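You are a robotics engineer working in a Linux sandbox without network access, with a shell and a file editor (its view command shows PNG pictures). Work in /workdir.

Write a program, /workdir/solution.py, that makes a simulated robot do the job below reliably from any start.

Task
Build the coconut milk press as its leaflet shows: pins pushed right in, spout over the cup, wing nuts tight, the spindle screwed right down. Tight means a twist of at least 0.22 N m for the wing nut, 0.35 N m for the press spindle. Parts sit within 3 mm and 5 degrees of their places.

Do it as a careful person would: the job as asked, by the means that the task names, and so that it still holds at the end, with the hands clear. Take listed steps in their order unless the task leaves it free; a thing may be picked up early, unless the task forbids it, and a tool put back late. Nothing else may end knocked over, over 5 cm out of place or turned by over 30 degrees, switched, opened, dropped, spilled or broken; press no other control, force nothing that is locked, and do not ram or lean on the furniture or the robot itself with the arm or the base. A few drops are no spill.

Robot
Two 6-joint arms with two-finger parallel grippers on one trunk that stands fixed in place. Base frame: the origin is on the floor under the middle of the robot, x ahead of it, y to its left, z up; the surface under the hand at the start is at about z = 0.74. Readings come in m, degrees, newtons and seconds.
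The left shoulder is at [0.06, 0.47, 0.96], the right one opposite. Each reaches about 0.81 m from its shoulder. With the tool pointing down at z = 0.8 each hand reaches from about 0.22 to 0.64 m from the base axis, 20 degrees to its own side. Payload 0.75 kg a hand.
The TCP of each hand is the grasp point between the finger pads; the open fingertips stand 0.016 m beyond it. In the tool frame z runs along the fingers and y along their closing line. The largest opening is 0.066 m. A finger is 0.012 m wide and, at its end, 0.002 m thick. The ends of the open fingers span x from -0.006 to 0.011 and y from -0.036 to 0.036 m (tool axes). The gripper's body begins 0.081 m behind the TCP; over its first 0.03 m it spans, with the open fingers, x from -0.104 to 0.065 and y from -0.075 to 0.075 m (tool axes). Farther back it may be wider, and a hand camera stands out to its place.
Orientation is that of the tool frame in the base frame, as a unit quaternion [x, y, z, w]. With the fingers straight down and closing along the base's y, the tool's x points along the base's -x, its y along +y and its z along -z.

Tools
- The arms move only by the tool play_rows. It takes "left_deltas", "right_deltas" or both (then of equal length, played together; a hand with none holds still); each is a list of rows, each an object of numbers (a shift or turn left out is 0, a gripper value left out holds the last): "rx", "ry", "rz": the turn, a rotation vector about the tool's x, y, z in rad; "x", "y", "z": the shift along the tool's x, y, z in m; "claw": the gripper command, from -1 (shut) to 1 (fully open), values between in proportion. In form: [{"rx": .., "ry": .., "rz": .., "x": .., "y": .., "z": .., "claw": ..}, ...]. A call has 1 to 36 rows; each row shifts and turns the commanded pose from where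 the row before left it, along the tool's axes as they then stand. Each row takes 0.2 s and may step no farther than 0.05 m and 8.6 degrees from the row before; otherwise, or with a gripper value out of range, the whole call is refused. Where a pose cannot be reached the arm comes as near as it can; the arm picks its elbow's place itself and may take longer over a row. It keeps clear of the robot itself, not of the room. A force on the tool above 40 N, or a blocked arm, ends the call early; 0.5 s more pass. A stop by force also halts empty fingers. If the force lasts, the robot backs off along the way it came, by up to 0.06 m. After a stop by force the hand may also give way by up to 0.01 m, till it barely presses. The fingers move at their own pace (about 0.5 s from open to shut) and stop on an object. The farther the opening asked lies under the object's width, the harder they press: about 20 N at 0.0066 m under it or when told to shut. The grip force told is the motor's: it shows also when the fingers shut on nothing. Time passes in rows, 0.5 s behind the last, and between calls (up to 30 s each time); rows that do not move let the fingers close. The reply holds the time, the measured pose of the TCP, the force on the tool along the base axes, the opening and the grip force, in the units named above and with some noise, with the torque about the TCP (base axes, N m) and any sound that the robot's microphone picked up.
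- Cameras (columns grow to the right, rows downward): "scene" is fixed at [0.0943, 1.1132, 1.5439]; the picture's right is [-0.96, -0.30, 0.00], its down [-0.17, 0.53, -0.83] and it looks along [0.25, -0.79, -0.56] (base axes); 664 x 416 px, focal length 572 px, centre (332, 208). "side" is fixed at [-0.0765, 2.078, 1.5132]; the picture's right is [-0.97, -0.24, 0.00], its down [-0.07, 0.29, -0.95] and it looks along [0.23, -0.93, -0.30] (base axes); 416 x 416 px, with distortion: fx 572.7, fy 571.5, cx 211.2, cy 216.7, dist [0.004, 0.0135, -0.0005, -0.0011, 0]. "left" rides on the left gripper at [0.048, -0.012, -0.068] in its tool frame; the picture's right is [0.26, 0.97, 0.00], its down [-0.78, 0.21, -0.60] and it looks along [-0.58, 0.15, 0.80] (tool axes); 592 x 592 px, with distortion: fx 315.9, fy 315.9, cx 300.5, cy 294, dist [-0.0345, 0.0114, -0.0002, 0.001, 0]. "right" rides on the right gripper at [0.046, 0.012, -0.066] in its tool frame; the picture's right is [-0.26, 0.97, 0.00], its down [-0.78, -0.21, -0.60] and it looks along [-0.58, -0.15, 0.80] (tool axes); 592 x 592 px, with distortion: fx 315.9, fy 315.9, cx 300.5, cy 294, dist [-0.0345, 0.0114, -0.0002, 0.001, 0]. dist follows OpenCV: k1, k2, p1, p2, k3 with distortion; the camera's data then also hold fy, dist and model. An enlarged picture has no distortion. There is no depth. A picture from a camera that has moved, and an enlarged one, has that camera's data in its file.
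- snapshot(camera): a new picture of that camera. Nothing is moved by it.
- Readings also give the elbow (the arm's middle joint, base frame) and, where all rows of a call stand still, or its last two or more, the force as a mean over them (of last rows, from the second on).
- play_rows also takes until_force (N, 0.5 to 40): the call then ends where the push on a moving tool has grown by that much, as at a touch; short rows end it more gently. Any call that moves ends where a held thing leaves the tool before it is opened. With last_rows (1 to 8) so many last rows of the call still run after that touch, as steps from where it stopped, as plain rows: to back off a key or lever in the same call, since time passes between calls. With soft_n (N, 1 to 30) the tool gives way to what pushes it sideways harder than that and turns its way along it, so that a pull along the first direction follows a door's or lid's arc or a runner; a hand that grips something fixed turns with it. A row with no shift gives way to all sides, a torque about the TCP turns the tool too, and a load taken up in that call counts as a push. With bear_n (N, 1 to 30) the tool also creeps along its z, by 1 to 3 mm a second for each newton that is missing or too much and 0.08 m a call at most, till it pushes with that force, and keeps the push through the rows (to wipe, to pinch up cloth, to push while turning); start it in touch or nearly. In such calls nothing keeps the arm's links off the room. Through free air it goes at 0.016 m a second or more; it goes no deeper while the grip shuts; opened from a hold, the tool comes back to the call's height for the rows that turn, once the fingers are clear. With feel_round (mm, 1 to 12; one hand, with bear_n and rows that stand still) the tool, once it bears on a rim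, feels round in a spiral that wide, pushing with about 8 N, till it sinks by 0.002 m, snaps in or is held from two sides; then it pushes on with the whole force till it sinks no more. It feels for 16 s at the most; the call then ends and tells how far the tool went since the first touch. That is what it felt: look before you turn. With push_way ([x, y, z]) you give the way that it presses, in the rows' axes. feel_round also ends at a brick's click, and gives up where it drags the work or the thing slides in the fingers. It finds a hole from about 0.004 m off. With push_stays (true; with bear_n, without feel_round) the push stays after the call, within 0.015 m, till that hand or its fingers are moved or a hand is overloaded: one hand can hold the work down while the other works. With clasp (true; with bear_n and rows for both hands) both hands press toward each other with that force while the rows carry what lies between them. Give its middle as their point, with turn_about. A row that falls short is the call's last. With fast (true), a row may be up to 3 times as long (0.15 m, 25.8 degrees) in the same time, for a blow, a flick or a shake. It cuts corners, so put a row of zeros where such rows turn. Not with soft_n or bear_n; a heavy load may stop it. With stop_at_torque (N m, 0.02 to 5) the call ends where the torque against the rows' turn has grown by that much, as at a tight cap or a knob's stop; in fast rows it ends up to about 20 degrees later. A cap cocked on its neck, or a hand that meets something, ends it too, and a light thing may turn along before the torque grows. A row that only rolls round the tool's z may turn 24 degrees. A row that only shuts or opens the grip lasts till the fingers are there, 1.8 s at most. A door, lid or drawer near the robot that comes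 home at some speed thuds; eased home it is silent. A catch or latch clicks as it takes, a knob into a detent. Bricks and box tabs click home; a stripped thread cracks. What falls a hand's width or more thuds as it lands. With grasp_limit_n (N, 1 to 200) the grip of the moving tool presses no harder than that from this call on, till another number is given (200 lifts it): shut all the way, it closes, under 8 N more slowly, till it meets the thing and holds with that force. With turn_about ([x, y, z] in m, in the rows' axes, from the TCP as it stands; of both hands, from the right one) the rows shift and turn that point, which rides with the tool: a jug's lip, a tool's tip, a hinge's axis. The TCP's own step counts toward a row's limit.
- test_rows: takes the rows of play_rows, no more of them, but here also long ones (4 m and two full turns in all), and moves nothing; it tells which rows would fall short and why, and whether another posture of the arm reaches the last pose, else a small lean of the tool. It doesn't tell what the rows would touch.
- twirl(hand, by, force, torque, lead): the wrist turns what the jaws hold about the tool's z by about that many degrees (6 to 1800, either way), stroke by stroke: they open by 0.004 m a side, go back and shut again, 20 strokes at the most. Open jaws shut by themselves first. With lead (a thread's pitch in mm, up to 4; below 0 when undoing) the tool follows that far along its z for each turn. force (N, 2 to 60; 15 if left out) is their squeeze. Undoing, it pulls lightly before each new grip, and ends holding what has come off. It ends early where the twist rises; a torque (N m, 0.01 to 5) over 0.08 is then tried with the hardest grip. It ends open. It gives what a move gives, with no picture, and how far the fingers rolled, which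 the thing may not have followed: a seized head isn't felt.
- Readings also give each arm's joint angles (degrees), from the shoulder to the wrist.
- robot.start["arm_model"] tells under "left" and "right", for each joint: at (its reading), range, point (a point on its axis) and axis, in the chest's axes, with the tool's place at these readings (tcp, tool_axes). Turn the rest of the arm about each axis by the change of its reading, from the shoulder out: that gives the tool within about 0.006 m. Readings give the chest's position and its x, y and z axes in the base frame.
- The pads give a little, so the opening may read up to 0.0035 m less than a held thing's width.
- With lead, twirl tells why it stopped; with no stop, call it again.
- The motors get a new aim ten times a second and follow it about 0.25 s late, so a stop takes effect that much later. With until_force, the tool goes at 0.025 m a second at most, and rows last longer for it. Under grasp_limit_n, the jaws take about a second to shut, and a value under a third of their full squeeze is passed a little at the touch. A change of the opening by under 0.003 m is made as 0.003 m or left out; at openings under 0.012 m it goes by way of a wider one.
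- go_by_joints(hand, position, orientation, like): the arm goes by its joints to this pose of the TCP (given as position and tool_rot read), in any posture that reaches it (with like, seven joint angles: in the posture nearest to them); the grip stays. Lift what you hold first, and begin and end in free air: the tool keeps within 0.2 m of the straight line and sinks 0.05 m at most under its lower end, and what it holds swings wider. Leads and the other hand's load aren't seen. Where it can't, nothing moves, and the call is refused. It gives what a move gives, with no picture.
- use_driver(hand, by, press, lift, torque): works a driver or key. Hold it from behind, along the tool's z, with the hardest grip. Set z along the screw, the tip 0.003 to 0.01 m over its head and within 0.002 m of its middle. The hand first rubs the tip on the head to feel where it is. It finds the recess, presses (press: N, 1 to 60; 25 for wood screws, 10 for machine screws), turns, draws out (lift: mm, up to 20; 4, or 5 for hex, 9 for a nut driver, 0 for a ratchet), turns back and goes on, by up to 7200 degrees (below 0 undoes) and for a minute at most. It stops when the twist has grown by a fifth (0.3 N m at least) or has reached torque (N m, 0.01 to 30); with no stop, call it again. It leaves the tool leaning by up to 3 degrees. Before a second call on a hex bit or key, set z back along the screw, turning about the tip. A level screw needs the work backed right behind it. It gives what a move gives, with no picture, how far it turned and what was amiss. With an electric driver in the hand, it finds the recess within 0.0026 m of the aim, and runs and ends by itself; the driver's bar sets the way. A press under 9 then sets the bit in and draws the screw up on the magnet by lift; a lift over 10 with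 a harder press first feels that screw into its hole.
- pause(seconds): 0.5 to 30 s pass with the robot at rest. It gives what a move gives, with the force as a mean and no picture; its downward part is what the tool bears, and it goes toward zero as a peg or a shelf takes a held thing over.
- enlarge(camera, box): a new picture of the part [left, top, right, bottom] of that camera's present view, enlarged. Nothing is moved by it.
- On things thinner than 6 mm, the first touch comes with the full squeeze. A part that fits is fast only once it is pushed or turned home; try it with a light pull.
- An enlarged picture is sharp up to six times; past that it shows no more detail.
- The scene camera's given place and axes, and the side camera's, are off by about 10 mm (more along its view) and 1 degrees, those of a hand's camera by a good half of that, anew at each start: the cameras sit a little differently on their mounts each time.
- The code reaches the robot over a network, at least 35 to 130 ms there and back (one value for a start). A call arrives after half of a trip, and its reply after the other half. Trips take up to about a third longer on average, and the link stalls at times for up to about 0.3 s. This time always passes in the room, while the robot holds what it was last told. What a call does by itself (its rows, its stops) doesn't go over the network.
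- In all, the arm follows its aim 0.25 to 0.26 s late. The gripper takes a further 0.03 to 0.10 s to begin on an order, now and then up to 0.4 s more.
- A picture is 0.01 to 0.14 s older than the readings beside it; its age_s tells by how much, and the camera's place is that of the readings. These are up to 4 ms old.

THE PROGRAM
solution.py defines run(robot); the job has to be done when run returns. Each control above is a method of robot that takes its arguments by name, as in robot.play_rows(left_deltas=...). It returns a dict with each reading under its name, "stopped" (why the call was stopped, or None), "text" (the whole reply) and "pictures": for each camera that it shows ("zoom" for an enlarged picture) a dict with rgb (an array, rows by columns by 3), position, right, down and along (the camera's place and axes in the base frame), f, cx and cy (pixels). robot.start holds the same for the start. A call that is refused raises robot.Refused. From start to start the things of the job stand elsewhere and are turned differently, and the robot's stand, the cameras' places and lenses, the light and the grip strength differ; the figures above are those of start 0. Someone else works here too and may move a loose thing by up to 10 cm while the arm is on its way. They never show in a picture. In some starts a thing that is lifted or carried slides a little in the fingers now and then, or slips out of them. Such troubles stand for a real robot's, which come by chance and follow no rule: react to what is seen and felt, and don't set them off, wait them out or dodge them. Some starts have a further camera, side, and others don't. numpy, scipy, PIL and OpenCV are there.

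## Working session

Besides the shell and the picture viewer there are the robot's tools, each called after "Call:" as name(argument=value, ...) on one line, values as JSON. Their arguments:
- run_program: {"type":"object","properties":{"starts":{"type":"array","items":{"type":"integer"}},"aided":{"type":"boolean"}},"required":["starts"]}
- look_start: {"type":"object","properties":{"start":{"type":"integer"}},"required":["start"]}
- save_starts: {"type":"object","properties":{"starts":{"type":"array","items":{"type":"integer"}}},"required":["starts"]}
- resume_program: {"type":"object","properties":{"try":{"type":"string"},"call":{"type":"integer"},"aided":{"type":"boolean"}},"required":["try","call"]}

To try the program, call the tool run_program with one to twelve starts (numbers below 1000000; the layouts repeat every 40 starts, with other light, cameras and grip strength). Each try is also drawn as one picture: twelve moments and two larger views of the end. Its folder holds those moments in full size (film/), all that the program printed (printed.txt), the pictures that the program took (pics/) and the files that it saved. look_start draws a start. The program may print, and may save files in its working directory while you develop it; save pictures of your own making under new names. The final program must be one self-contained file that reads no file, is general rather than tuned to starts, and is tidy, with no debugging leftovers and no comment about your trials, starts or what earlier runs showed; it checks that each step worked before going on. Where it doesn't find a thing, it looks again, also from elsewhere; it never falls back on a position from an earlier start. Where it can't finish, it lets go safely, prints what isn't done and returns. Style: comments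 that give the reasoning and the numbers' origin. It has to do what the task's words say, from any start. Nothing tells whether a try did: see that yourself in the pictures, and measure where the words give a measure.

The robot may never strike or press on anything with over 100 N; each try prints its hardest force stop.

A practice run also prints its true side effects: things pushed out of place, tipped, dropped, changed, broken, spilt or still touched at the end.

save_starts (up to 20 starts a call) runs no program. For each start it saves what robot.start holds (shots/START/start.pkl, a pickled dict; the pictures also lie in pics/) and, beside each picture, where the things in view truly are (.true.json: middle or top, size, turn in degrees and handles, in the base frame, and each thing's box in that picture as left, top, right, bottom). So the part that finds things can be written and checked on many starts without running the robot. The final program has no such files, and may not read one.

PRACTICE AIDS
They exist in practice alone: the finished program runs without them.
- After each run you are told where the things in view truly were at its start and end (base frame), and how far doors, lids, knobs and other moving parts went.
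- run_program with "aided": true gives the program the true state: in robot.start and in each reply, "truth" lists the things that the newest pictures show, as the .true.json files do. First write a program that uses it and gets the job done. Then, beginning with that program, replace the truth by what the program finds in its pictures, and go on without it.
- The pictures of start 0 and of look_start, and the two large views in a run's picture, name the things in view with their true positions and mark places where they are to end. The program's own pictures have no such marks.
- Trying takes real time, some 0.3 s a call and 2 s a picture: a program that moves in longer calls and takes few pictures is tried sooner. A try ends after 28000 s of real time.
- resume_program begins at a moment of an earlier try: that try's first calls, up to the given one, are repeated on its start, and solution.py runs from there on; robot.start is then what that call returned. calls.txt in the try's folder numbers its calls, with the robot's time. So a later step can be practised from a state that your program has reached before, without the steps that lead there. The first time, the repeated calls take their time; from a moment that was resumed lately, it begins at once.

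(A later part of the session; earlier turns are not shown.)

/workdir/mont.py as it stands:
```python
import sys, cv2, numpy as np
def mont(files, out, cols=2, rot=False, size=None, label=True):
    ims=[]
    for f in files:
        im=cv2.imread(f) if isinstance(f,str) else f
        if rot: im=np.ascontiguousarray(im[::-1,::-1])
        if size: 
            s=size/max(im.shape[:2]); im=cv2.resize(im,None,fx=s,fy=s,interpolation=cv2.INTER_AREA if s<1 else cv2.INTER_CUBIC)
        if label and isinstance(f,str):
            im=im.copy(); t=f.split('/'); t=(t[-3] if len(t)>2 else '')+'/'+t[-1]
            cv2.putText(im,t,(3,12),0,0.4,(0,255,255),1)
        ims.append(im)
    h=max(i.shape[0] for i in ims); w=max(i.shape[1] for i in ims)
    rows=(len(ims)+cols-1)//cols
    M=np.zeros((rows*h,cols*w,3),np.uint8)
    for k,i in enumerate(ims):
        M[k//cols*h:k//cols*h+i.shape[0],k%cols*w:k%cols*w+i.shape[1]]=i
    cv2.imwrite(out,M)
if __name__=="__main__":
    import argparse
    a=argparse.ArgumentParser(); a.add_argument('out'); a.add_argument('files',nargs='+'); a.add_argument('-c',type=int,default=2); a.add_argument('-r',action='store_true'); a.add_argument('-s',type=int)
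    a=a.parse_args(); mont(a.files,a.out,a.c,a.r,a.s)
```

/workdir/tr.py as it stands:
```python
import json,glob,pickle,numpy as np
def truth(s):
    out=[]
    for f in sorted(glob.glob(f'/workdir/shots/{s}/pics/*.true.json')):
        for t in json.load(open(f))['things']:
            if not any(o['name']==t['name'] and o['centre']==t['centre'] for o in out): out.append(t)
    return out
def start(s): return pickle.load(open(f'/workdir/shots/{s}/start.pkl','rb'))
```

```bash
cd /workdir; python3 -c "
from tr import *
np.set_printoptions(precision=3,suppress=True,linewidth=200)
for s in range(40):
    S=start(s); p=S['pictures']
    print(s,list(p),p['scene']['position'],p['scene']['along'],p['scene']['f'],p['scene']['rgb'].shape[:2],S['left_position'],S['right_position'],S['chest position'],p['left']['f'],p['left']['rgb'].shape[:2], p['side']['position'] if 'side' in p else '')
"; python3 mont.py v/a.png $(for i in $(seq 0 11); do echo shots/$i/pics/000_scene.png; done) -c 3
```

```text
0 ['scene', 'right', 'left', 'side'] [0.094 1.113 1.544] [ 0.246 -0.792 -0.559] 571.5 (416, 664) [0.3341, 0.1167, 1.0426] [0.3814, -0.1694, 0.9859] [0.0001, -0.0, 0.96] 315.9 (592, 592) [-0.076  2.078  1.513]
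1 ['scene', 'right', 'left', 'side'] [0.037 0.668 1.97 ] [ 0.303 -0.426 -0.852] 571.5 (416, 664) [0.3884, 0.1518, 0.9625] [0.3574, -0.2154, 1.0507] [0.0, 0.0001, 0.9601] 315.9 (592, 592) [0.09  1.197 1.302]
2 ['scene', 'right', 'left', 'side'] [-0.075  0.7    1.931] [ 0.321 -0.475 -0.819] 571.5 (416, 664) [0.3439, 0.0785, 0.9608] [0.3798, -0.2253, 0.9866] [0.0001, -0.0, 0.9601] 315.9 (592, 592) [ 0.022 -0.88   1.217]
3 ['scene', 'right', 'left', 'side'] [ 0.268 -0.814  1.482] [ 0.176  0.726 -0.665] 515.5 (416, 664) [0.2836, 0.0569, 1.0437] [0.3521, -0.2241, 1.012] [-0.0001, 0.0001, 0.9601] 315.9 (592, 592) [0.021 0.947 1.291]
4 ['scene', 'right', 'left', 'side'] [ 0.23  -0.619  1.504] [ 0.263  0.645 -0.717] 380.0 (416, 664) [0.3266, 0.1355, 1.0227] [0.2669, -0.1115, 1.0793] [0.0, 0.0001, 0.96] 315.9 (592, 592) [-0.01   0.838  1.235]
5 ['scene', 'right', 'left', 'side'] [-0.179  0.961  2.247] [ 0.305 -0.55  -0.777] 571.5 (416, 664) [0.3501, 0.0429, 1.0183] [0.3722, -0.2921, 1.075] [-0.0001, 0.0, 0.96] 315.9 (592, 592) [-0.043 -1.327  1.123]
6 ['scene', 'right', 'left', 'side'] [ 0.965 -0.463  1.524] [-0.508  0.45  -0.735] 416.0 (416, 664) [0.3312, 0.1232, 1.0291] [0.3175, -0.1545, 1.0236] [0.0001, 0.0002, 0.96] 315.9 (592, 592) [0.074 0.895 1.312]
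7 ['scene', 'right', 'left', 'side'] [-0.462  0.847  1.567] [ 0.606 -0.564 -0.561] 571.5 (416, 664) [0.3427, 0.0861, 0.9895] [0.365, -0.2025, 1.0292] [0.0, -0.0001, 0.96] 315.9 (592, 592) [-0.071 -1.084  1.4  ]
8 ['scene', 'right', 'left', 'side'] [-0.222  0.749  2.319] [ 0.333 -0.434 -0.837] 571.5 (416, 664) [0.3512, 0.023, 0.9829] [0.3525, -0.2246, 1.0543] [-0.0, 0.0001, 0.9602] 315.9 (592, 592) [ 0.229 -0.947  1.074]
9 ['scene', 'right', 'left', 'side'] [ 0.219 -0.599  1.662] [ 0.289  0.523 -0.802] 370.7 (416, 664) [0.2787, 0.0784, 1.0718] [0.3556, -0.2196, 1.0037] [0.0001, -0.0002, 0.96] 315.9 (592, 592) [ 0.096 -1.183  1.403]
10 ['scene', 'right', 'left', 'side'] [ 0.767 -0.777  1.536] [-0.317  0.606 -0.73 ] 367.1 (416, 664) [0.3488, 0.0506, 1.002] [0.3485, -0.2993, 1.0539] [0.0001, 0.0, 0.96] 315.9 (592, 592) [0.098 0.882 1.097]
11 ['scene', 'right', 'left', 'side'] [0.222 1.133 1.618] [ 0.19  -0.771 -0.608] 571.5 (416, 664) [0.3437, 0.0795, 1.0137] [0.37, -0.1934, 1.021] [-0.0001, -0.0, 0.9599] 315.9 (592, 592) [-0.062  1.618  1.37 ]
12 ['scene', 'right', 'left', 'side'] [ 0.221 -0.794  1.438] [ 0.229  0.738 -0.634] 417.3 (416, 664) [0.3391, 0.0975, 0.9977] [0.3074, -0.1759, 1.0827] [0.0, -0.0001, 0.96] 315.9 (592, 592) [0.743 0.89  1.068]
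13 ['scene', 'right', 'left', 'side'] [ 0.417 -0.715  1.463] [-0.008  0.739 -0.673] 396.6 (416, 664) [0.327, 0.1342, 0.9846] [0.3102, -0.1702, 1.0738] [0.0, 0.0, 0.9599] 315.9 (592, 592) [ 0.172 -1.185  1.153]
14 ['scene', 'right', 'left', 'side'] [ 0.219 -0.623  1.713] [ 0.33   0.5   -0.801] 407.4 (416, 664) [0.3498, 0.0416, 0.9604] [0.323, -0.2658, 1.0911] [-0.0001, 0.0001, 0.9601] 315.9 (592, 592) [ 0.173 -0.971  1.157]
15 ['scene', 'right', 'left', 'side'] [0.281 0.754 1.528] [ 0.2   -0.638 -0.744] 401.3 (416, 664) [0.2784, 0.0791, 1.0459] [0.3564, -0.2184, 1.068] [-0.0, -0.0001, 0.9601] 315.9 (592, 592) [ 0.136 -0.797  1.113]
16 ['scene', 'right', 'left', 'side'] [-0.626  1.081  1.852] [ 0.601 -0.54  -0.589] 571.5 (416, 664) [0.307, 0.1764, 1.0626] [0.3857, -0.1573, 0.9828] [-0.0, 0.0001, 0.96] 315.9 (592, 592) [0.041 0.919 1.242]
17 ['scene', 'right', 'left', 'side'] [ 0.812 -0.495  1.603] [-0.349  0.482 -0.803] 374.8 (416, 664) [0.3387, 0.1026, 0.9885] [0.3255, -0.1366, 1.0349] [-0.0001, 0.0, 0.96] 315.9 (592, 592) [0.232 1.289 1.302]
18 ['scene', 'right', 'left', 'side'] [0.287 0.592 1.589] [ 0.289 -0.525 -0.801] 402.6 (416, 664) [0.2866, 0.0361, 1.0355] [0.3848, -0.2539, 1.0033] [0.0, 0.0, 0.96] 315.9 (592, 592) [-0.389  1.252  1.59 ]
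19 ['scene', 'right', 'left', 'side'] [0.899 0.631 1.604] [-0.414 -0.513 -0.752] 487.4 (416, 664) [0.2815, 0.0681, 1.0694] [0.3637, -0.2054, 1.0399] [0.0, -0.0, 0.9599] 315.9 (592, 592) [ 0.227 -0.848  1.214]
20 ['scene', 'right', 'left', 'side'] [ 0.812 -0.513  1.634] [-0.322  0.481 -0.815] 376.2 (416, 664) [0.3861, 0.1576, 0.9618] [0.2676, -0.1095, 1.0736] [0.0001, 0.0001, 0.96] 315.9 (592, 592) [ 0.149 -0.856  1.177]
21 ['scene', 'right', 'left', 'side'] [ 0.296 -0.669  1.635] [ 0.204  0.601 -0.773] 385.5 (416, 664) [0.2779, 0.0808, 1.0804] [0.3685, -0.1953, 1.0228] [-0.0001, -0.0001, 0.96] 315.9 (592, 592) [ 0.173 -1.236  1.34 ]
22 ['scene', 'right', 'left', 'side'] [0.01  0.387 1.71 ] [ 0.404 -0.396 -0.825] 536.1 (416, 664) [0.2807, 0.0692, 1.0608] [0.4393, -0.2763, 0.9937] [-0.0002, 0.0, 0.9601] 315.9 (592, 592) [ 0.1   -0.883  1.246]
23 ['scene', 'right', 'left', 'side'] [-0.272  0.618  1.891] [ 0.48  -0.435 -0.762] 571.5 (416, 664) [0.3474, 0.0573, 0.9609] [0.3582, -0.2146, 1.0426] [-0.0, 0.0, 0.9601] 315.9 (592, 592) [0.07  0.884 1.075]
24 ['scene', 'right', 'left', 'side'] [ 0.045 -0.807  1.941] [ 0.333  0.518 -0.788] 544.4 (416, 664) [0.3504, 0.0367, 0.9598] [0.3869, -0.3465, 0.9934] [0.0, -0.0, 0.96] 315.9 (592, 592) [ 0.342 -0.993  1.094]
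25 ['scene', 'right', 'left', 'side'] [ 0.824 -0.673  1.482] [-0.361  0.62  -0.696] 382.7 (416, 664) [0.3278, 0.1319, 0.9905] [0.3108, -0.1686, 1.0831] [-0.0, -0.0001, 0.96] 315.9 (592, 592) [0.272 1.717 1.197]
26 ['scene', 'right', 'left', 'side'] [0.148 1.196 1.595] [ 0.248 -0.789 -0.562] 571.5 (416, 664) [0.3445, 0.0762, 0.9616] [0.3971, -0.2579, 0.9916] [0.0002, -0.0001, 0.9601] 315.9 (592, 592) [-0.277  2.045  1.705]
27 ['scene', 'right', 'left', 'side'] [ 0.265 -0.554  1.524] [ 0.242  0.644 -0.726] 378.5 (416, 664) [0.3723, 0.1898, 1.0266] [0.278, -0.0791, 1.0597] [-0.0001, 0.0, 0.9601] 315.9 (592, 592) [0.259 1.027 1.137]
28 ['scene', 'right', 'left', 'side'] [0.166 0.845 1.439] [ 0.319 -0.673 -0.667] 508.3 (416, 664) [0.3191, 0.1536, 1.0568] [0.3653, -0.2023, 1.0238] [0.0, 0.0, 0.9599] 315.9 (592, 592) [-0.161  1.528  1.619]
29 ['scene', 'right', 'left', 'side'] [0.223 0.765 1.589] [ 0.168 -0.644 -0.747] 440.8 (416, 664) [0.3447, 0.0739, 0.9921] [0.4175, -0.2882, 1.0466] [-0.0002, -0.0, 0.9601] 315.9 (592, 592) [ 0.137 -0.893  1.264]
30 ['scene', 'right', 'left', 'side'] [ 0.095 -1.085  2.14 ] [ 0.232  0.618 -0.751] 571.5 (416, 664) [0.2718, 0.1012, 1.0708] [0.4046, -0.2441, 1.0257] [-0.0, 0.0001, 0.9599] 315.9 (592, 592) [ 0.078 -0.823  1.094]
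31 ['scene', 'right', 'left', 'side'] [-0.313  0.76   2.326] [ 0.418 -0.369 -0.83 ] 571.5 (416, 664) [0.3287, 0.1307, 1.0187] [0.2701, -0.1032, 1.0738] [0.0002, 0.0001, 0.9599] 315.9 (592, 592) [ 0.3   -0.822  1.311]
32 ['scene', 'right', 'left', 'side'] [ 0.862 -0.345  1.64 ] [-0.404  0.401 -0.822] 398.7 (416, 664) [0.3702, 0.1926, 0.9839] [0.3272, -0.1328, 1.0347] [0.0, 0.0001, 0.9599] 315.9 (592, 592) [0.064 1.072 1.105]
33 ['scene', 'right', 'left', 'side'] [ 0.223 -0.573  1.609] [ 0.245  0.589 -0.77 ] 373.5 (416, 664) [0.3736, 0.1862, 1.0033] [0.3339, -0.113, 1.0349] [-0.0, -0.0001, 0.9599] 315.9 (592, 592) [0.013 1.587 1.567]
34 ['scene', 'right', 'left', 'side'] [1.002 0.23  1.662] [-0.533 -0.21  -0.82 ] 498.5 (416, 664) [0.3291, 0.1283, 1.0119] [0.4336, -0.3194, 1.0221] [0.0, -0.0001, 0.9598] 315.9 (592, 592) [0.3   0.883 1.261]
35 ['scene', 'right', 'left', 'side'] [ 0.728 -0.552  1.629] [-0.314  0.462 -0.829] 381.2 (416, 664) [0.2804, 0.0713, 1.0549] [0.3057, -0.1788, 1.0718] [-0.0001, 0.0, 0.9599] 315.9 (592, 592) [ 0.04  -0.889  1.2  ]
36 ['scene', 'right', 'left', 'side'] [0.042 1.442 1.833] [ 0.212 -0.794 -0.569] 571.5 (416, 664) [0.3294, 0.1284, 1.0295] [0.4172, -0.2974, 1.0081] [-0.0001, 0.0, 0.9599] 315.9 (592, 592) [0.249 0.972 1.07 ]
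37 ['scene', 'right', 'left', 'side'] [0.809 0.774 1.451] [-0.376 -0.675 -0.635] 462.1 (416, 664) [0.3834, 0.1639, 0.9618] [0.3501, -0.228, 1.0632] [-0.0, -0.0001, 0.96] 315.9 (592, 592) [ 0.094 -0.83   1.084]
38 ['scene', 'right', 'left', 'side'] [ 0.13  -0.724  1.391] [ 0.425  0.708 -0.565] 468.7 (416, 664) [0.3336, 0.1163, 1.0116] [0.2612, -0.1261, 1.0776] [-0.0002, -0.0, 0.9599] 315.9 (592, 592) [0.024 0.865 1.281]
39 ['scene', 'right', 'left', 'side'] [ 0.078 -0.814  1.868] [ 0.279  0.593 -0.755] 520.3 (416, 664) [0.3297, 0.1275, 1.0459] [0.3571, -0.2159, 1.0478] [-0.0001, -0.0, 0.96] 315.9 (592, 592) [-0.22   1.483  1.587]
```

View /workdir/v/a.png

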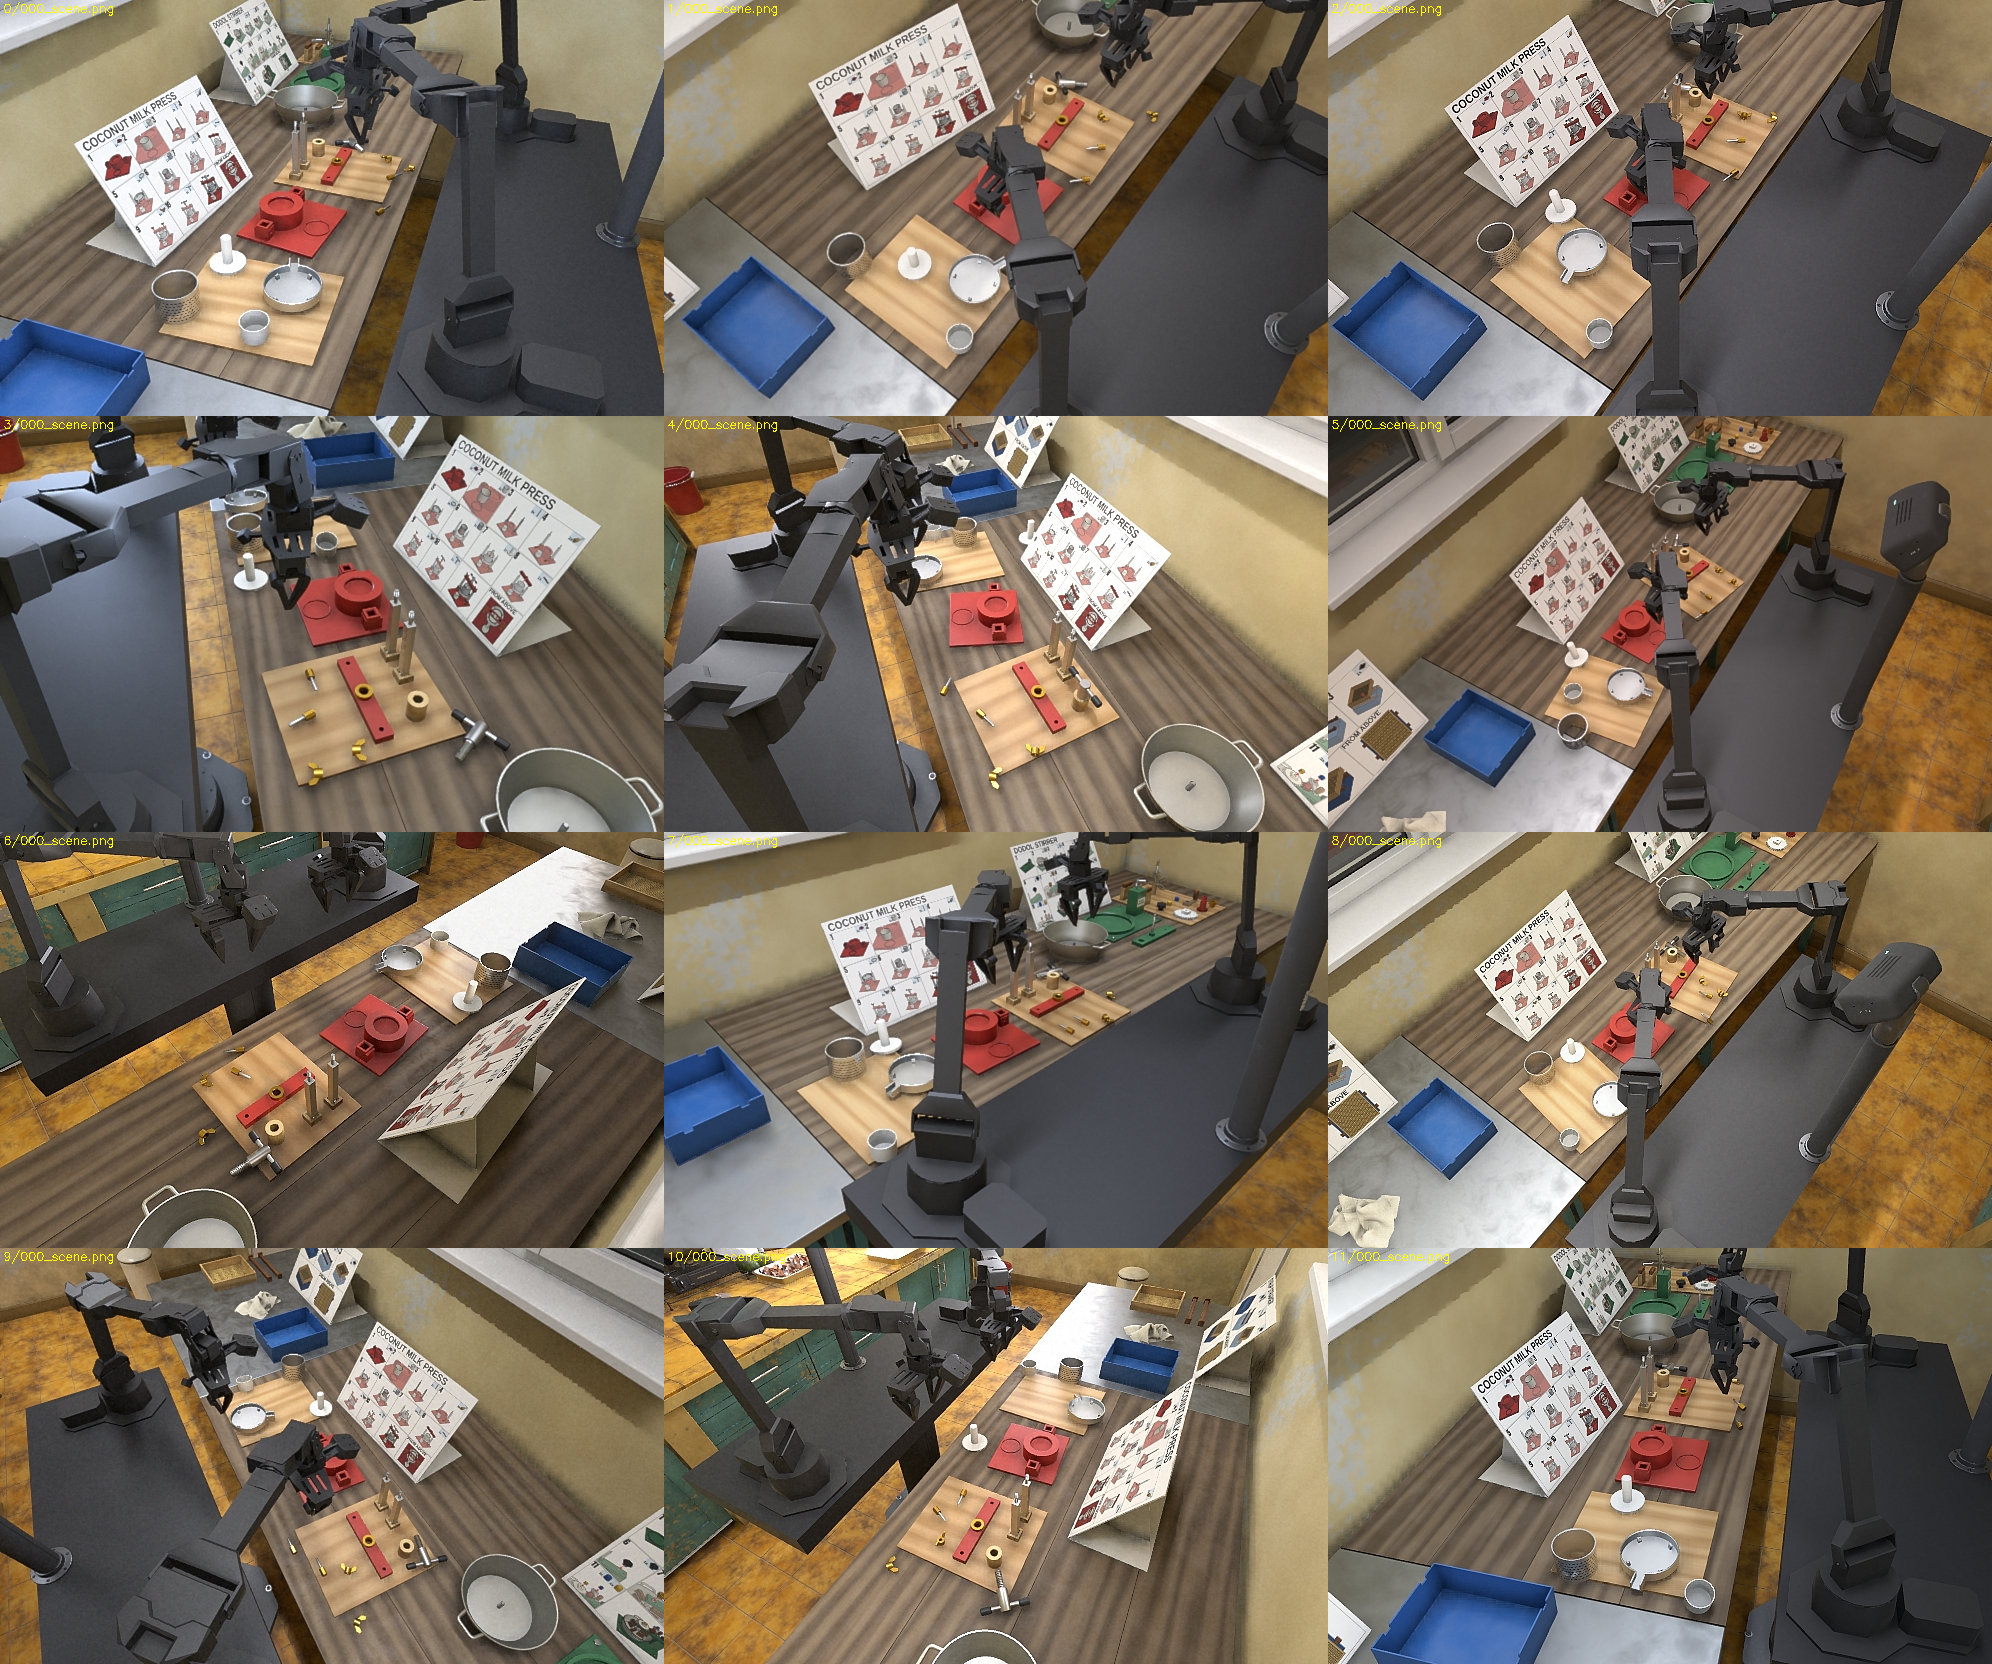

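```bash
cd /workdir; cat > solution.py <<'EOF'
import numpy as np, time, os, sys
from scipy.spatial.transform import Rotation as Rot
np.set_printoptions(precision=4,suppress=True,linewidth=200)
def run(robot):
    print(os.getcwd(), os.listdir('.'), os.cpu_count(), sys.version)
    def show(r,h='left'):
        print(r['time_s'], r[h+'_position'], r[h+'_tool_rot'], r[h+'_contact_force'], r[h+'_joint angles'], r['stopped'], list(r.get('pictures',{})))
    t=time.time()
    r=robot.play_rows(left_deltas=[{}]); print(r['text']); print([k for k in r]); show(r)
    for i in range(3):
        r=robot.play_rows(left_deltas=[{}]); show(r)
    print('wall',time.time()-t)
    print('small x steps')
    for i in range(6):
        r=robot.play_rows(left_deltas=[{'x':0.001}]); show(r)
    for i in range(6):
        r=robot.play_rows(left_deltas=[{'x':-0.001}]); show(r)
    print('small z steps')
    for i in range(6):
        r=robot.play_rows(left_deltas=[{'z':0.001}]); show(r)
    for i in range(6):
        r=robot.play_rows(left_deltas=[{'z':-0.001}]); show(r)
    print('small y steps')
    for i in range(6):
        r=robot.play_rows(left_deltas=[{'y':0.001}]); show(r)
    for i in range(6):
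        r=robot.play_rows(left_deltas=[{'y':-0.001}]); show(r)
    print('big')
    for d in [{'z':0.02},{'z':-0.02},{'x':0.02},{'x':-0.02},{'y':0.02},{'y':-0.02},{'rz':0.1},{'rz':-0.1},{'ry':0.1},{'ry':-0.1}]:
        r=robot.play_rows(left_deltas=[d]*4); print(d); show(r)
        r=robot.pause(seconds=1); show(r)
    print('wall',time.time()-t)
    r=robot.test_rows(left_deltas=[{'x':-0.3}]); print(r)
    r=robot.play_rows(left_deltas=[{'claw':-1}]); print(r['text'])
    r=robot.snapshot(camera='left'); print(r['text'], list(r))
    for c in [-0.8,-0.5,0,0.5,1]:
        r=robot.play_rows(left_deltas=[{'claw':c}]); print(c,r['time_s'],r['left_grip_width'],r['left_grasp_force'])
        r=robot.snapshot(camera='left')
    print('wall',time.time()-t)
EOF
```

```text
(no output)
```

Call:
run_program(starts=[0])

```text
start 0: the program ran to its end; ended at 69 s after 73 calls; force stops 0; side effects: none; picture: runs/004_start0/film.png
truly, at the start (base frame, m): press base middle [0.502, 0.072, 0.768], turned -97.0 degrees; white milk cup middle [0.441, 0.435, 0.767], turned -168.0 degrees; drip pan middle [0.419, 0.294, 0.763], turned 19.0 degrees; press basket middle [0.61, 0.42, 0.78], turned -53.0 degrees; press plunger middle [0.58, 0.264, 0.785], turned -107.0 degrees; press post middle [0.57, -0.13, 0.831], turned -90.0 degrees; locking pin middle [0.31, -0.06, 0.747], turned 154.0 degrees; press post middle [0.57, -0.19, 0.831], turned -90.0 degrees; locking pin middle [0.315, -0.219, 0.755], turned 138.0 degrees; press crosshead middle [0.48, -0.215, 0.761], turned -90.0 degrees; wing nut middle [0.287, -0.287, 0.748], turned 81.0 degrees; wing nut middle [0.358, -0.303, 0.756], turned 132.0 degrees; press spindle middle [0.461, -0.351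, 0.755], turned 40.0 degrees; press frame board middle [0.47, -0.215, 0.765], turned -90.0 degrees; press basket board middle [0.473, 0.353, 0.744], turned -87.0 degrees
truly, at the end (base frame, m): press base middle [0.502, 0.072, 0.768], turned -97.0 degrees; white milk cup middle [0.441, 0.435, 0.767], turned -168.0 degrees; drip pan middle [0.419, 0.294, 0.763], turned 19.0 degrees; press basket middle [0.61, 0.42, 0.78], turned -53.0 degrees; press plunger middle [0.58, 0.264, 0.785], turned -107.0 degrees; press post middle [0.57, -0.13, 0.831], turned -90.0 degrees; locking pin middle [0.31, -0.06, 0.747], turned 154.0 degrees; press post middle [0.57, -0.19, 0.831], turned -90.0 degrees; locking pin middle [0.315, -0.219, 0.755], turned 138.0 degrees; press crosshead middle [0.48, -0.215, 0.761], turned -90.0 degrees; wing nut middle [0.287, -0.287, 0.748], turned 81.0 degrees; wing nut middle [0.358, -0.303, 0.756], turned 132.0 degrees; press spindle middle [0.461, -0.351, 0.755], turned 40.0 degrees; press frame board middle [0.47, -0.215, 0.765], turned -90.0 degrees; press basket board middle [0.473, 0.353, 0.744], turned -87.0 degrees
0, 6.4, -3.8] [52.0, 18.2, 0.0, 68.5, 0.1, 94.7, 51.7] None []
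{'rz': 0.1}
51.1 [0.3347, 0.1192, 1.0439] [0.193, 0.981, 0.008, -0.007] [-3.0, 4.1, -1.9] [52.0, 18.2, 0.0, 68.4, -0.1, 94.6, 29.6] None []
52.7 [0.3347, 0.119, 1.0439] [0.193, 0.981, 0.008, -0.007] [-2.5, 4.3, -2.0] [52.0, 18.3, 0.0, 68.4, -0.1, 94.6, 29.6] None []
{'rz': -0.1}
54.1 [0.3347, 0.119, 1.0434] [0.004, 1.0, 0.01, -0.007] [-3.1, 5.4, -4.0] [52.0, 18.4, 0.0, 68.3, 0.0, 94.7, 51.5] None []
55.7 [0.3346, 0.119, 1.0436] [0.003, 1.0, 0.01, -0.008] [-4.0, 3.7, -1.8] [52.0, 18.4, 0.0, 68.3, 0.0, 94.8, 51.6] None []
{'ry': 0.1}
57.1 [0.3328, 0.1178, 1.0427] [0.002, 0.979, 0.012, -0.202] [-7.0, 6.3, -3.5] [45.4, 30.5, 0.0, 52.2, 17.0, 114.1, 49.9] None []
58.7 [0.3329, 0.1171, 1.0438] [0.002, 0.979, 0.01, -0.204] [-7.9, 7.4, -3.4] [45.4, 30.8, 0.0, 51.6, 17.2, 114.5, 49.9] None []
{'ry': -0.1}
60.1 [0.3362, 0.115, 1.0378] [0.0, 1.0, 0.011, -0.015] [5.4, -7.1, 3.1] [51.9, 19.7, 0.0, 67.4, 0.6, 95.0, 51.8] None []
61.7 [0.3368, 0.1157, 1.0383] [0.0, 1.0, 0.011, -0.011] [5.6, -6.6, 1.0] [51.9, 19.5, 0.0, 67.6, 0.2, 94.8, 51.9] None []
wall 42.09039521217346
{'stopped': None, 'text': 'left hand would fall short: row 1 (row 1: the arm is stretched; short by 0.177 m and 0.0 degrees; no clear posture reaches the last pose from here)', 'left hand would fall short': 'row 1 (row 1: the arm is stretched; short by 0.177 m and 0.0 degrees; no clear posture reaches the last pose from here)', 'pictures': {}}
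time_s: 62.9
left_position: [0.3367, 0.1161, 1.0386]
left_tool_rot: [0.0, 1.0, 0.011, -0.009]
left_contact_force: [6.5, -7.4, 2.2]
left_mean force: [5.83, -6.93, 2.23]
left_moment: [0.05, -0.03, 0.05]
left_grip_width: 0.0
left_grasp_force: 16.3
left_joint angles: [51.9, 19.3, 0.0, 67.9, 0.1, 94.4, 51.9]
left_elbow: [0.1559, 0.348, 1.223]
right_position: [0.3816, -0.1692, 0.986]
right_tool_rot: [-0.003, 1.0, -0.009, -0.009]
right_contact_force: [0.4, 0.4, 0.4]
right_mean force: [-0.05, -0.05, 0.03]
right_moment: [-0.01, 0.0, 0.03]
right_grip_width: 0.0659
right_grasp_force: 0.1
right_joint angles: [43.1, 17.7, 0.0, 80.3, -0.1, 83.4, 42.8]
right_elbow: [0.1679, -0.369, 1.2279]
left joints allow a turn about the tool's z of: [220.0, -120.0]
chest position: [0.0001, -0.0, 0.96]
chest axes: [[1.0, 0.0, 0.0], [0.0, 1.0, 0.0], [0.0, 0.0, 1.0]]
taken ['stopped', 'text', 'taken', 'pictures']
-0.8 64.0 0.0061 0.1
-0.5 65.1 0.0158 0.1
0 66.3 0.0331 0.1
0.5 67.4 0.049 0.0
1 68.5 0.0659 0.0
wall 50.332037925720215
```

```bash
cd /workdir; cat runs/*/printed.txt | tail -150 | cut -c1-420; ls runs
```

```text
4.78 times; it has an f, cx and cy of its own
scene [230, 175, 350, 265] {'zoom': {'position': array([0.0943, 1.1132, 1.5439]), 'right': array([-0.9551, -0.2962,  0.    ]), 'down': array([-0.1656,  0.534 , -0.8291]), 'along': array([ 0.2456, -0.7919, -0.5591]), 'f': 2641.5, 'cx': 526.1, 'cy': 152.5, 'age_s': 0.022, 'rgb': (416, 664, 3)}}
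4.62 times; it has an f, cx and cy of its own
scene [145, 225, 255, 330] {'zoom': {'position': array([0.0943, 1.1132, 1.5439]), 'right': array([-0.9551, -0.2962,  0.    ]), 'down': array([-0.1656,  0.534 , -0.8291]), 'along': array([ 0.2456, -0.7919, -0.5591]), 'f': 2264.1, 'cx': 855.0, 'cy': -67.4, 'age_s': 0.022, 'rgb': (416, 664, 3)}}
3.96 times; it has an f, cx and cy of its own
scene [230, 250, 340, 350] {'zoom': {'position': array([0.0943, 1.1132, 1.5439]), 'right': array([-0.9551, -0.2962,  0.    ]), 'down': array([-0.1656,  0.534 , -0.8291]), 'along': array([ 0.2456, -0.7919, -0.5591]), 'f': 2377.3, 'cx': 527.5, 'cy': -174.7, 'age_s': 0.045, 'rgb': (416, 664, 3)}}
4.16 times; it has an f, cx and cy of its own
scene [270, 105, 380, 190] {'zoom': {'position': array([0.0943, 1.1132, 1.5439]), 'right': array([-0.9551, -0.2962,  0.    ]), 'down': array([-0.1656,  0.534 , -0.8291]), 'along': array([ 0.2456, -0.7919, -0.5591]), 'f': 2796.9, 'cx': 366.3, 'cy': 504.1, 'age_s': 0.035, 'rgb': (416, 664, 3)}}
4.89 times; it has an f, cx and cy of its own
right [90, 220, 190, 310] {'zoom': {'position': array([ 0.3354, -0.1567,  1.0507]), 'right': array([ 0.2511,  0.9677, -0.0204]), 'down': array([ 0.7867, -0.1918,  0.5868]), 'along': array([ 0.5639, -0.1634, -0.8095]), 'f': 1814.8, 'cx': 1230.2, 'cy': 465.2, 'age_s': 0.034, 'rgb': (592, 592, 3)}}
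5.74 times; it has an f, cx and cy of its own
right [90, 35, 190, 125] {'zoom': {'position': array([ 0.3354, -0.1567,  1.0507]), 'right': array([ 0.2511,  0.9677, -0.0204]), 'down': array([ 0.7867, -0.1918,  0.5868]), 'along': array([ 0.5639, -0.1634, -0.8095]), 'f': 1791.2, 'cx': 1227.6, 'cy': 1534.8, 'age_s': 0.041, 'rgb': (592, 592, 3)}}
5.67 times; it has an f, cx and cy of its own
right [170, 40, 270, 130] {'zoom': {'position': array([ 0.3354, -0.1567,  1.0507]), 'right': array([ 0.2511,  0.9677, -0.0204]), 'down': array([ 0.7867, -0.1918,  0.5868]), 'along': array([ 0.5639, -0.1634, -0.8095]), 'f': 1819.3, 'cx': 769.9, 'cy': 1519.9, 'age_s': 0.041, 'rgb': (592, 592, 3)}}
5.76 times; it has an f, cx and cy of its own
right [180, 200, 410, 430] {'zoom': {'position': array([ 0.3354, -0.1567,  1.0507]), 'right': array([ 0.2511,  0.9677, -0.0204]), 'down': array([ 0.7867, -0.1918,  0.5868]), 'along': array([ 0.5639, -0.1634, -0.8095]), 'f': 804.6, 'cx': 310.7, 'cy': 241.4, 'age_s': 0.051, 'rgb': (592, 592, 3)}}
2.55 times; it has an f, cx and cy of its own
left [150, 135, 350, 335] {'zoom': {'position': array([0.2874, 0.1023, 1.1109]), 'right': array([-0.2538,  0.9671,  0.0182]), 'down': array([0.7831, 0.1944, 0.5908]), 'along': array([ 0.5678,  0.1642, -0.8067]), 'f': 922.2, 'cx': 446.6, 'cy': 471.0, 'age_s': 0.026, 'rgb': (592, 592, 3)}}
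2.92 times; it has an f, cx and cy of its own
['Refused', 'start']
/workdir/runs/004_start0 ['.link', 'solution.py', 'printed.txt', 'pics'] 2 3.13.15 (main, Aug  5 2026, 12:25:43) [GCC 15.3.0]
time_s: 0.8
left_position: [0.3347, 0.1158, 1.0423]
left_tool_rot: [0.001, 1.0, 0.008, -0.005]
left_contact_force: [1.3, -1.6, 0.4]
left_mean force: [1.24, -1.4, 1.09]
left_moment: [0.09, 0.01, 0.03]
left_grip_width: 0.0659
left_grasp_force: 0.0
left_joint angles: [52.2, 18.7, 0.0, 68.1, 0.0, 94.3, 52.0]
left_elbow: [0.1529, 0.35, 1.2251]
right_position: [0.381, -0.1698, 0.986]
right_tool_rot: [-0.002, 1.0, -0.009, -0.008]
right_contact_force: [-3.9, -2.6, -1.2]
right_mean force: [-2.17, -1.83, -0.89]
right_moment: [0.05, -0.05, -0.04]
right_grip_width: 0.0659
right_grasp_force: 0.1
right_joint angles: [43.1, 17.5, 0.0, 80.6, -0.1, 83.3, 42.8]
right_elbow: [0.1671, -0.369, 1.228]
left joints allow a turn about the tool's z of: [220.0, -120.0]
chest position: [0.0001, -0.0, 0.96]
chest axes: [[1.0, 0.0, 0.0], [0.0, 1.0, 0.0], [0.0, 0.0, 1.0]]
['stopped', 'text', 'time_s', 'left_position', 'left_tool_rot', 'left_contact_force', 'left_mean force', 'left_moment', 'left_grip_width', 'left_grasp_force', 'left_joint angles', 'left_elbow', 'right_position', 'right_tool_rot', 'right_contact_force', 'right_mean force', 'right_moment', 'right_grip_width', 'right_grasp_force', 'right_joint angles', 'right_elbow', "left joints allow a turn about the tool's z of", 'ch
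0.8 [0.3347, 0.1158, 1.0423] [0.001, 1.0, 0.008, -0.005] [1.3, -1.6, 0.4] [52.2, 18.7, 0.0, 68.1, 0.0, 94.3, 52.0] None []
1.6 [0.3347, 0.1158, 1.0423] [0.001, 1.0, 0.008, -0.005] [1.6, -1.7, 0.9] [52.2, 18.6, 0.0, 68.1, 0.0, 94.3, 52.0] None []
2.3 [0.3347, 0.1159, 1.0422] [0.001, 1.0, 0.008, -0.006] [1.4, -2.0, 0.9] [52.2, 18.6, 0.0, 68.1, 0.0, 94.3, 52.0] None []
3.1 [0.3347, 0.1159, 1.0422] [0.001, 1.0, 0.008, -0.006] [1.2, -1.0, 1.1] [52.2, 18.6, 0.0, 68.1, 0.0, 94.3, 52.0] None []
wall 2.15889573097229
small x steps
3.9 [0.3346, 0.1159, 1.0421] [0.001, 1.0, 0.008, -0.006] [3.7, -5.2, 3.2] [52.2, 18.6, 0.0, 68.2, 0.0, 94.3, 52.0] None []
4.7 [0.3343, 0.1163, 1.0412] [0.001, 1.0, 0.009, -0.006] [4.7, -5.0, 3.2] [52.2, 18.6, 0.0, 68.4, 0.0, 94.3, 52.0] None []
5.5 [0.3342, 0.1163, 1.0412] [0.001, 1.0, 0.009, -0.007] [4.5, -5.3, 1.0] [52.2, 18.6, 0.0, 68.4, 0.0, 94.3, 52.1] None []
6.4 [0.3334, 0.1159, 1.0413] [0.0, 1.0, 0.009, -0.007] [4.7, -5.5, 2.9] [52.3, 18.6, 0.0, 68.5, 0.0, 94.3, 52.2] None []
7.1 [0.3331, 0.1162, 1.0397] [0.0, 1.0, 0.01, -0.008] [5.6, -6.1, 2.3] [52.3, 18.6, 0.0, 68.7, 0.0, 94.1, 52.2] None []
7.9 [0.3317, 0.1166, 1.0382] [0.0, 1.0, 0.011, -0.009] [5.6, -7.9, 3.2] [52.4, 18.5, 0.0, 69.1, 0.0, 94.0, 52.4] None []
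8.7 [0.3314, 0.1167, 1.0383] [0.0, 1.0, 0.011, -0.009] [3.3, -3.5, 0.2] [52.5, 18.5, 0.0, 69.2, 0.0, 94.0, 52.4] None []
9.5 [0.3314, 0.1167, 1.0384] [0.0, 1.0, 0.011, -0.009] [3.2, -3.9, 0.8] [52.5, 18.5, 0.0, 69.2, 0.0, 94.0, 52.4] None []
10.2 [0.3314, 0.1167, 1.0385] [0.0, 1.0, 0.011, -0.009] [0.0, -0.7, -1.0] [52.5, 18.5, 0.0, 69.2, 0.0, 94.0, 52.4] None []
11.0 [0.3313, 0.1167, 1.0386] [0.0, 1.0, 0.011, -0.009] [-0.9, 0.6, -1.5] [52.5, 18.5, 0.0, 69.1, 0.0, 94.0, 52.4] None []
11.8 [0.3312, 0.1168, 1.0388] [0.001, 1.0, 0.011, -0.009] [-2.4, 1.4, -2.4] [52.5, 18.5, 0.0, 69.1, 0.0, 94.1, 52.3] None []
12.8 [0.3314, 0.1165, 1.0404] [0.002, 1.0, 0.011, -0.009] [-3.4, 4.2, -3.1] [52.5, 18.5, 0.0, 68.8, 0.0, 94.3, 52.2] None []
small z steps
13.6 [0.3314, 0.1167, 1.0409] [0.002, 1.0, 0.011, -0.009] [-2.8, 2.7, -0.8] [52.5, 18.5, 0.0, 68.7, 0.0, 94.5, 52.2] None []
14.4 [0.332, 0.1162, 1.041] [0.002, 1.0, 0.01, -0.007] [0.5, 0.1, 0.8] [52.4, 18.5, 0.0, 68.7, 0.0, 94.2, 52.2] None []
15.2 [0.3323, 0.1159, 1.041] [0.002, 1.0, 0.009, -0.007] [-0.9, 0.1, 1.1] [52.4, 18.5, 0.0, 68.7, 0.0, 94.1, 52.2] None []
16.0 [0.3326, 0.1154, 1.0408] [0.002, 1.0, 0.007, -0.005] [1.7, -3.6, 1.9] [52.4, 18.5, 0.0, 68.7, 0.0, 93.9, 52.2] None []
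16.8 [0.3327, 0.1153, 1.0397] [0.002, 1.0, 0.007, -0.005] [2.6, -3.8, 1.4] [52.4, 18.5, 0.0, 68.9, 0.0, 93.7, 52.2] None []
17.5 [0.333, 0.1151, 1.0396] [0.002, 1.0, 0.006, -0.005] [1.2, -2.3, 2.0] [52.4, 18.5, 0.0, 69.0, 0.0, 93.5, 52.2] None []
18.3 [0.333, 0.1151, 1.0394] [0.002, 1.0, 0.006, -0.005] [1.7, -3.0, 2.5] [52.4, 18.5, 0.0, 69.0, 0.0, 93.5, 52.2] None []
19.1 [0.3328, 0.1154, 1.0393] [0.002, 1.0, 0.007, -0.005] [0.4, -1.2, 1.4] [52.4, 18.5, 0.0, 69.0, 0.0, 93.6, 52.2] None []
19.9 [0.3325, 0.116, 1.0391] [0.002, 1.0, 0.009, -0.007] [-2.9, 2.1, -1.4] [52.4, 18.5, 0.0, 69.0, 0.0, 93.9, 52.2] None []
20.7 [0.3321, 0.1165, 1.0392] [0.002, 1.0, 0.01, -0.008] [-4.1, 4.1, -2.3] [52.4, 18.5, 0.0, 69.0, 0.0, 94.1, 52.1] None []
21.5 [0.3319, 0.117, 1.0396] [0.002, 1.0, 0.011, -0.009] [-3.3, 3.7, -3.0] [52.4, 18.5, 0.0, 69.0, 0.0, 94.2, 52.1] None []
22.3 [0.3319, 0.117, 1.0407] [0.002, 1.0, 0.011, -0.009] [-4.6, 5.1, -2.8] [52.4, 18.5, 0.0, 68.7, 0.0, 94.5, 52.1] None []
small y steps
23.0 [0.332, 0.1169, 1.0409] [0.002, 1.0, 0.011, -0.009] [-3.0, 3.4, -2.6] [52.4, 18.5, 0.0, 68.7, 0.0, 94.5, 52.1] None []
23.8 [0.3324, 0.1172, 1.041] [0.002, 1.0, 0.01, -0.009] [-1.0, 0.1, -1.4] [52.3, 18.5, 0.0, 68.7, 0.0, 94.5, 52.0] None []
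24.6 [0.333, 0.1177, 1.0411] [0.002, 1.0, 0.01, -0.009] [1.7, -1.5, 0.9] [52.2, 18.5, 0.0, 68.7, 0.0, 94.5, 51.9] None []
25.4 [0.3332, 0.1178, 1.0407] [0.003, 1.0, 0.01, -0.009] [4.6, -5.6, 3.3] [52.2, 18.5, 0.0, 68.7, 0.1, 94.4, 51.9] None []
26.2 [0.3334, 0.1187, 1.0388] [0.003, 1.0, 0.012, -0.01] [5.0, -6.9, 2.5] [52.1, 18.5, 0.0, 69.1, 0.1, 94.2, 51.8] None []
27.1 [0.3334, 0.1197, 1.0383] [0.003, 1.0, 0.012, -0.01] [5.1, -6.6, 2.2] [52.0, 18.4, 0.0, 69.4, 0.1, 94.1, 51.7] None []
27.9 [0.3334, 0.1199, 1.0383] [0.003, 1.0, 0.012, -0.011] [1.6, -4.0, -0.1] [52.0, 18.4, 0.0, 69.4, 0.1, 94.2, 51.7] None []
28.7 [0.3333, 0.1202, 1.0383] [0.003, 1.0, 0.013, -0.01] [-1.0, 1.4, -2.5] [52.0, 18.4, 0.0, 69.3, 0.1, 94.3, 51.7] None []
29.5 [0.3332, 0.1203, 1.0388] [0.003, 1.0, 0.013, -0.01] [-2.6, 4.2, -3.9] [52.0, 18.4, 0.0, 69.2, 0.1, 94.4, 51.7] None []
30.2 [0.3334, 0.1199, 1.0401] [0.003, 1.0, 0.012, -0.01] [-3.5, 4.4, -3.4] [52.0, 18.4, 0.0, 69.0, 0.1, 94.4, 51.7] None []
31.0 [0.3339, 0.1196, 1.0409] [0.003, 1.0, 0.011, -0.01] [-3.6, 4.9, -3.8] [52.0, 18.4, 0.0, 68.9, 0.1, 94.5, 51.7] None []
31.8 [0.3339, 0.119, 1.0415] [0.002, 1.0, 0.011, -0.009] [-2.9, 6.3, -3.5] [52.0, 18.4, 0.0, 68.7, 0.1, 94.5, 51.8] None []
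big
{'z': 0.02}
33.2 [0.335, 0.1185, 0.9682] [0.0, 1.0, 0.004, -0.004] [1.8, -1.6, 2.1] [51.9, 19.0, 0.0, 81.8, 0.0, 79.8, 51.8] None []
34.8 [0.335, 0.1189, 0.9667] [0.0, 1.0, 0.005, -0.004] [-0.6, 0.9, 2.2] [51.9, 19.1, 0.0, 82.0, 0.1, 79.7, 51.8] None []
{'z': -0.02}
36.2 [0.3347, 0.1176, 1.0358] [0.002, 1.0, 0.015, -0.012] [-1.6, 3.7, -2.5] [52.0, 19.1, 0.0, 68.7, 0.1, 94.4, 51.8] None []
37.8 [0.3347, 0.118, 1.0367] [0.002, 1.0, 0.015, -0.011] [-1.0, 2.4, -4.1] [52.0, 19.1, 0.0, 68.5, 0.1, 94.5, 51.8] None []
{'x': 0.02}
39.1 [0.257, 0.1165, 1.0411] [0.003, 1.0, 0.012, -0.007] [4.2, -6.3, 2.9] [60.9, 9.9, 0.0, 80.9, 0.0, 90.8, 60.6] None []
40.8 [0.2567, 0.1169, 1.041] [0.002, 1.0, 0.012, -0.007] [4.3, -6.4, 2.8] [60.9, 9.9, 0.0, 81.0, 0.0, 90.8, 60.6] None []
{'x': -0.02}
42.2 [0.3312, 0.117, 1.0435] [0.001, 1.0, 0.009, -0.008] [-4.6, 5.1, -3.2] [52.4, 18.2, 0.0, 68.5, 0.1, 94.6, 52.3] None []
43.8 [0.3318, 0.1167, 1.0438] [0.001, 1.0, 0.009, -0.007] [-4.8, 6.2, -3.7] [52.4, 18.3, 0.0, 68.3, 0.1, 94.7, 52.2] None []
{'y': 0.02}
45.1 [0.3351, 0.1935, 1.0423] [0.001, 1.0, 0.009, -0.011] [5.1, -5.1, 2.4] [45.1, 7.0, 0.0, 84.6, 0.1, 90.0, 44.9] None []
46.7 [0.3345, 0.1942, 1.042] [0.002, 1.0, 0.009, -0.01] [4.6, -4.7, 1.8] [45.1, 6.8, 0.0, 84.9, 0.1, 89.9, 44.9] None []
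{'y': -0.02}
48.1 [0.3339, 0.1199, 1.0436] [0.003, 1.0, 0.01, -0.008] [-5.8, 6.5, -3.8] [51.9, 18.1, 0.0, 68.7, 0.1, 94.6, 51.6] None []
49.7 [0.3342, 0.1195, 1.044] [0.002, 1.0, 0.009, -0.007] [-5.0, 6.4, -3.8] [52.0, 18.2, 0.0, 68.5, 0.1, 94.7, 51.7] None []
{'rz': 0.1}
51.1 [0.3347, 0.1192, 1.0439] [0.193, 0.981, 0.008, -0.007] [-3.0, 4.1, -1.9] [52.0, 18.2, 0.0, 68.4, -0.1, 94.6, 29.6] None []
52.7 [0.3347, 0.119, 1.0439] [0.193, 0.981, 0.008, -0.007] [-2.5, 4.3, -2.0] [52.0, 18.3, 0.0, 68.4, -0.1, 94.6, 29.6] None []
{'rz': -0.1}
54.1 [0.3347, 0.119, 1.0434] [0.004, 1.0, 0.01, -0.007] [-3.1, 5.4, -4.0] [52.0, 18.4, 0.0, 68.3, 0.0, 94.7, 51.5] None []
55.7 [0.3346, 0.119, 1.0436] [0.003, 1.0, 0.01, -0.008] [-4.0, 3.7, -1.8] [52.0, 18.4, 0.0, 68.3, 0.0, 94.8, 51.6] None []
{'ry': 0.1}
57.1 [0.3328, 0.1178, 1.0427] [0.002, 0.979, 0.012, -0.202] [-7.0, 6.3, -3.5] [45.4, 30.5, 0.0, 52.2, 17.0, 114.1, 49.9] None []
58.7 [0.3329, 0.1171, 1.0438] [0.002, 0.979, 0.01, -0.204] [-7.9, 7.4, -3.4] [45.4, 30.8, 0.0, 51.6, 17.2, 114.5, 49.9] None []
{'ry': -0.1}
60.1 [0.3362, 0.115, 1.0378] [0.0, 1.0, 0.011, -0.015] [5.4, -7.1, 3.1] [51.9, 19.7, 0.0, 67.4, 0.6, 95.0, 51.8] None []
61.7 [0.3368, 0.1157, 1.0383] [0.0, 1.0, 0.011, -0.011] [5.6, -6.6, 1.0] [51.9, 19.5, 0.0, 67.6, 0.2, 94.8, 51.9] None []
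wall 42.09039521217346
{'stopped': None, 'text': 'left hand would fall short: row 1 (row 1: the arm is stretched; short by 0.177 m and 0.0 degrees; no clear posture reaches the last pose from here)', 'left hand would fall short': 'row 1 (row 1: the arm is stretched; short by 0.177 m and 0.0 degrees; no clear posture reaches the last pose from here)', 'pictures': {}}
time_s: 62.9
left_position: [0.3367, 0.1161, 1.0386]
left_tool_rot: [0.0, 1.0, 0.011, -0.009]
left_contact_force: [6.5, -7.4, 2.2]
left_mean force: [5.83, -6.93, 2.23]
left_moment: [0.05, -0.03, 0.05]
left_grip_width: 0.0
left_grasp_force: 16.3
left_joint angles: [51.9, 19.3, 0.0, 67.9, 0.1, 94.4, 51.9]
left_elbow: [0.1559, 0.348, 1.223]
right_position: [0.3816, -0.1692, 0.986]
right_tool_rot: [-0.003, 1.0, -0.009, -0.009]
right_contact_force: [0.4, 0.4, 0.4]
right_mean force: [-0.05, -0.05, 0.03]
right_moment: [-0.01, 0.0, 0.03]
right_grip_width: 0.0659
right_grasp_force: 0.1
right_joint angles: [43.1, 17.7, 0.0, 80.3, -0.1, 83.4, 42.8]
right_elbow: [0.1679, -0.369, 1.2279]
left joints allow a turn about the tool's z of: [220.0, -120.0]
chest position: [0.0001, -0.0, 0.96]
chest axes: [[1.0, 0.0, 0.0], [0.0, 1.0, 0.0], [0.0, 0.0, 1.0]]
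taken ['stopped', 'text', 'taken', 'pictures']
-0.8 64.0 0.0061 0.1
-0.5 65.1 0.0158 0.1
0 66.3 0.0331 0.1
0.5 67.4 0.049 0.0
1 68.5 0.0659 0.0
wall 50.332037925720215
003_start0
004_start0
```

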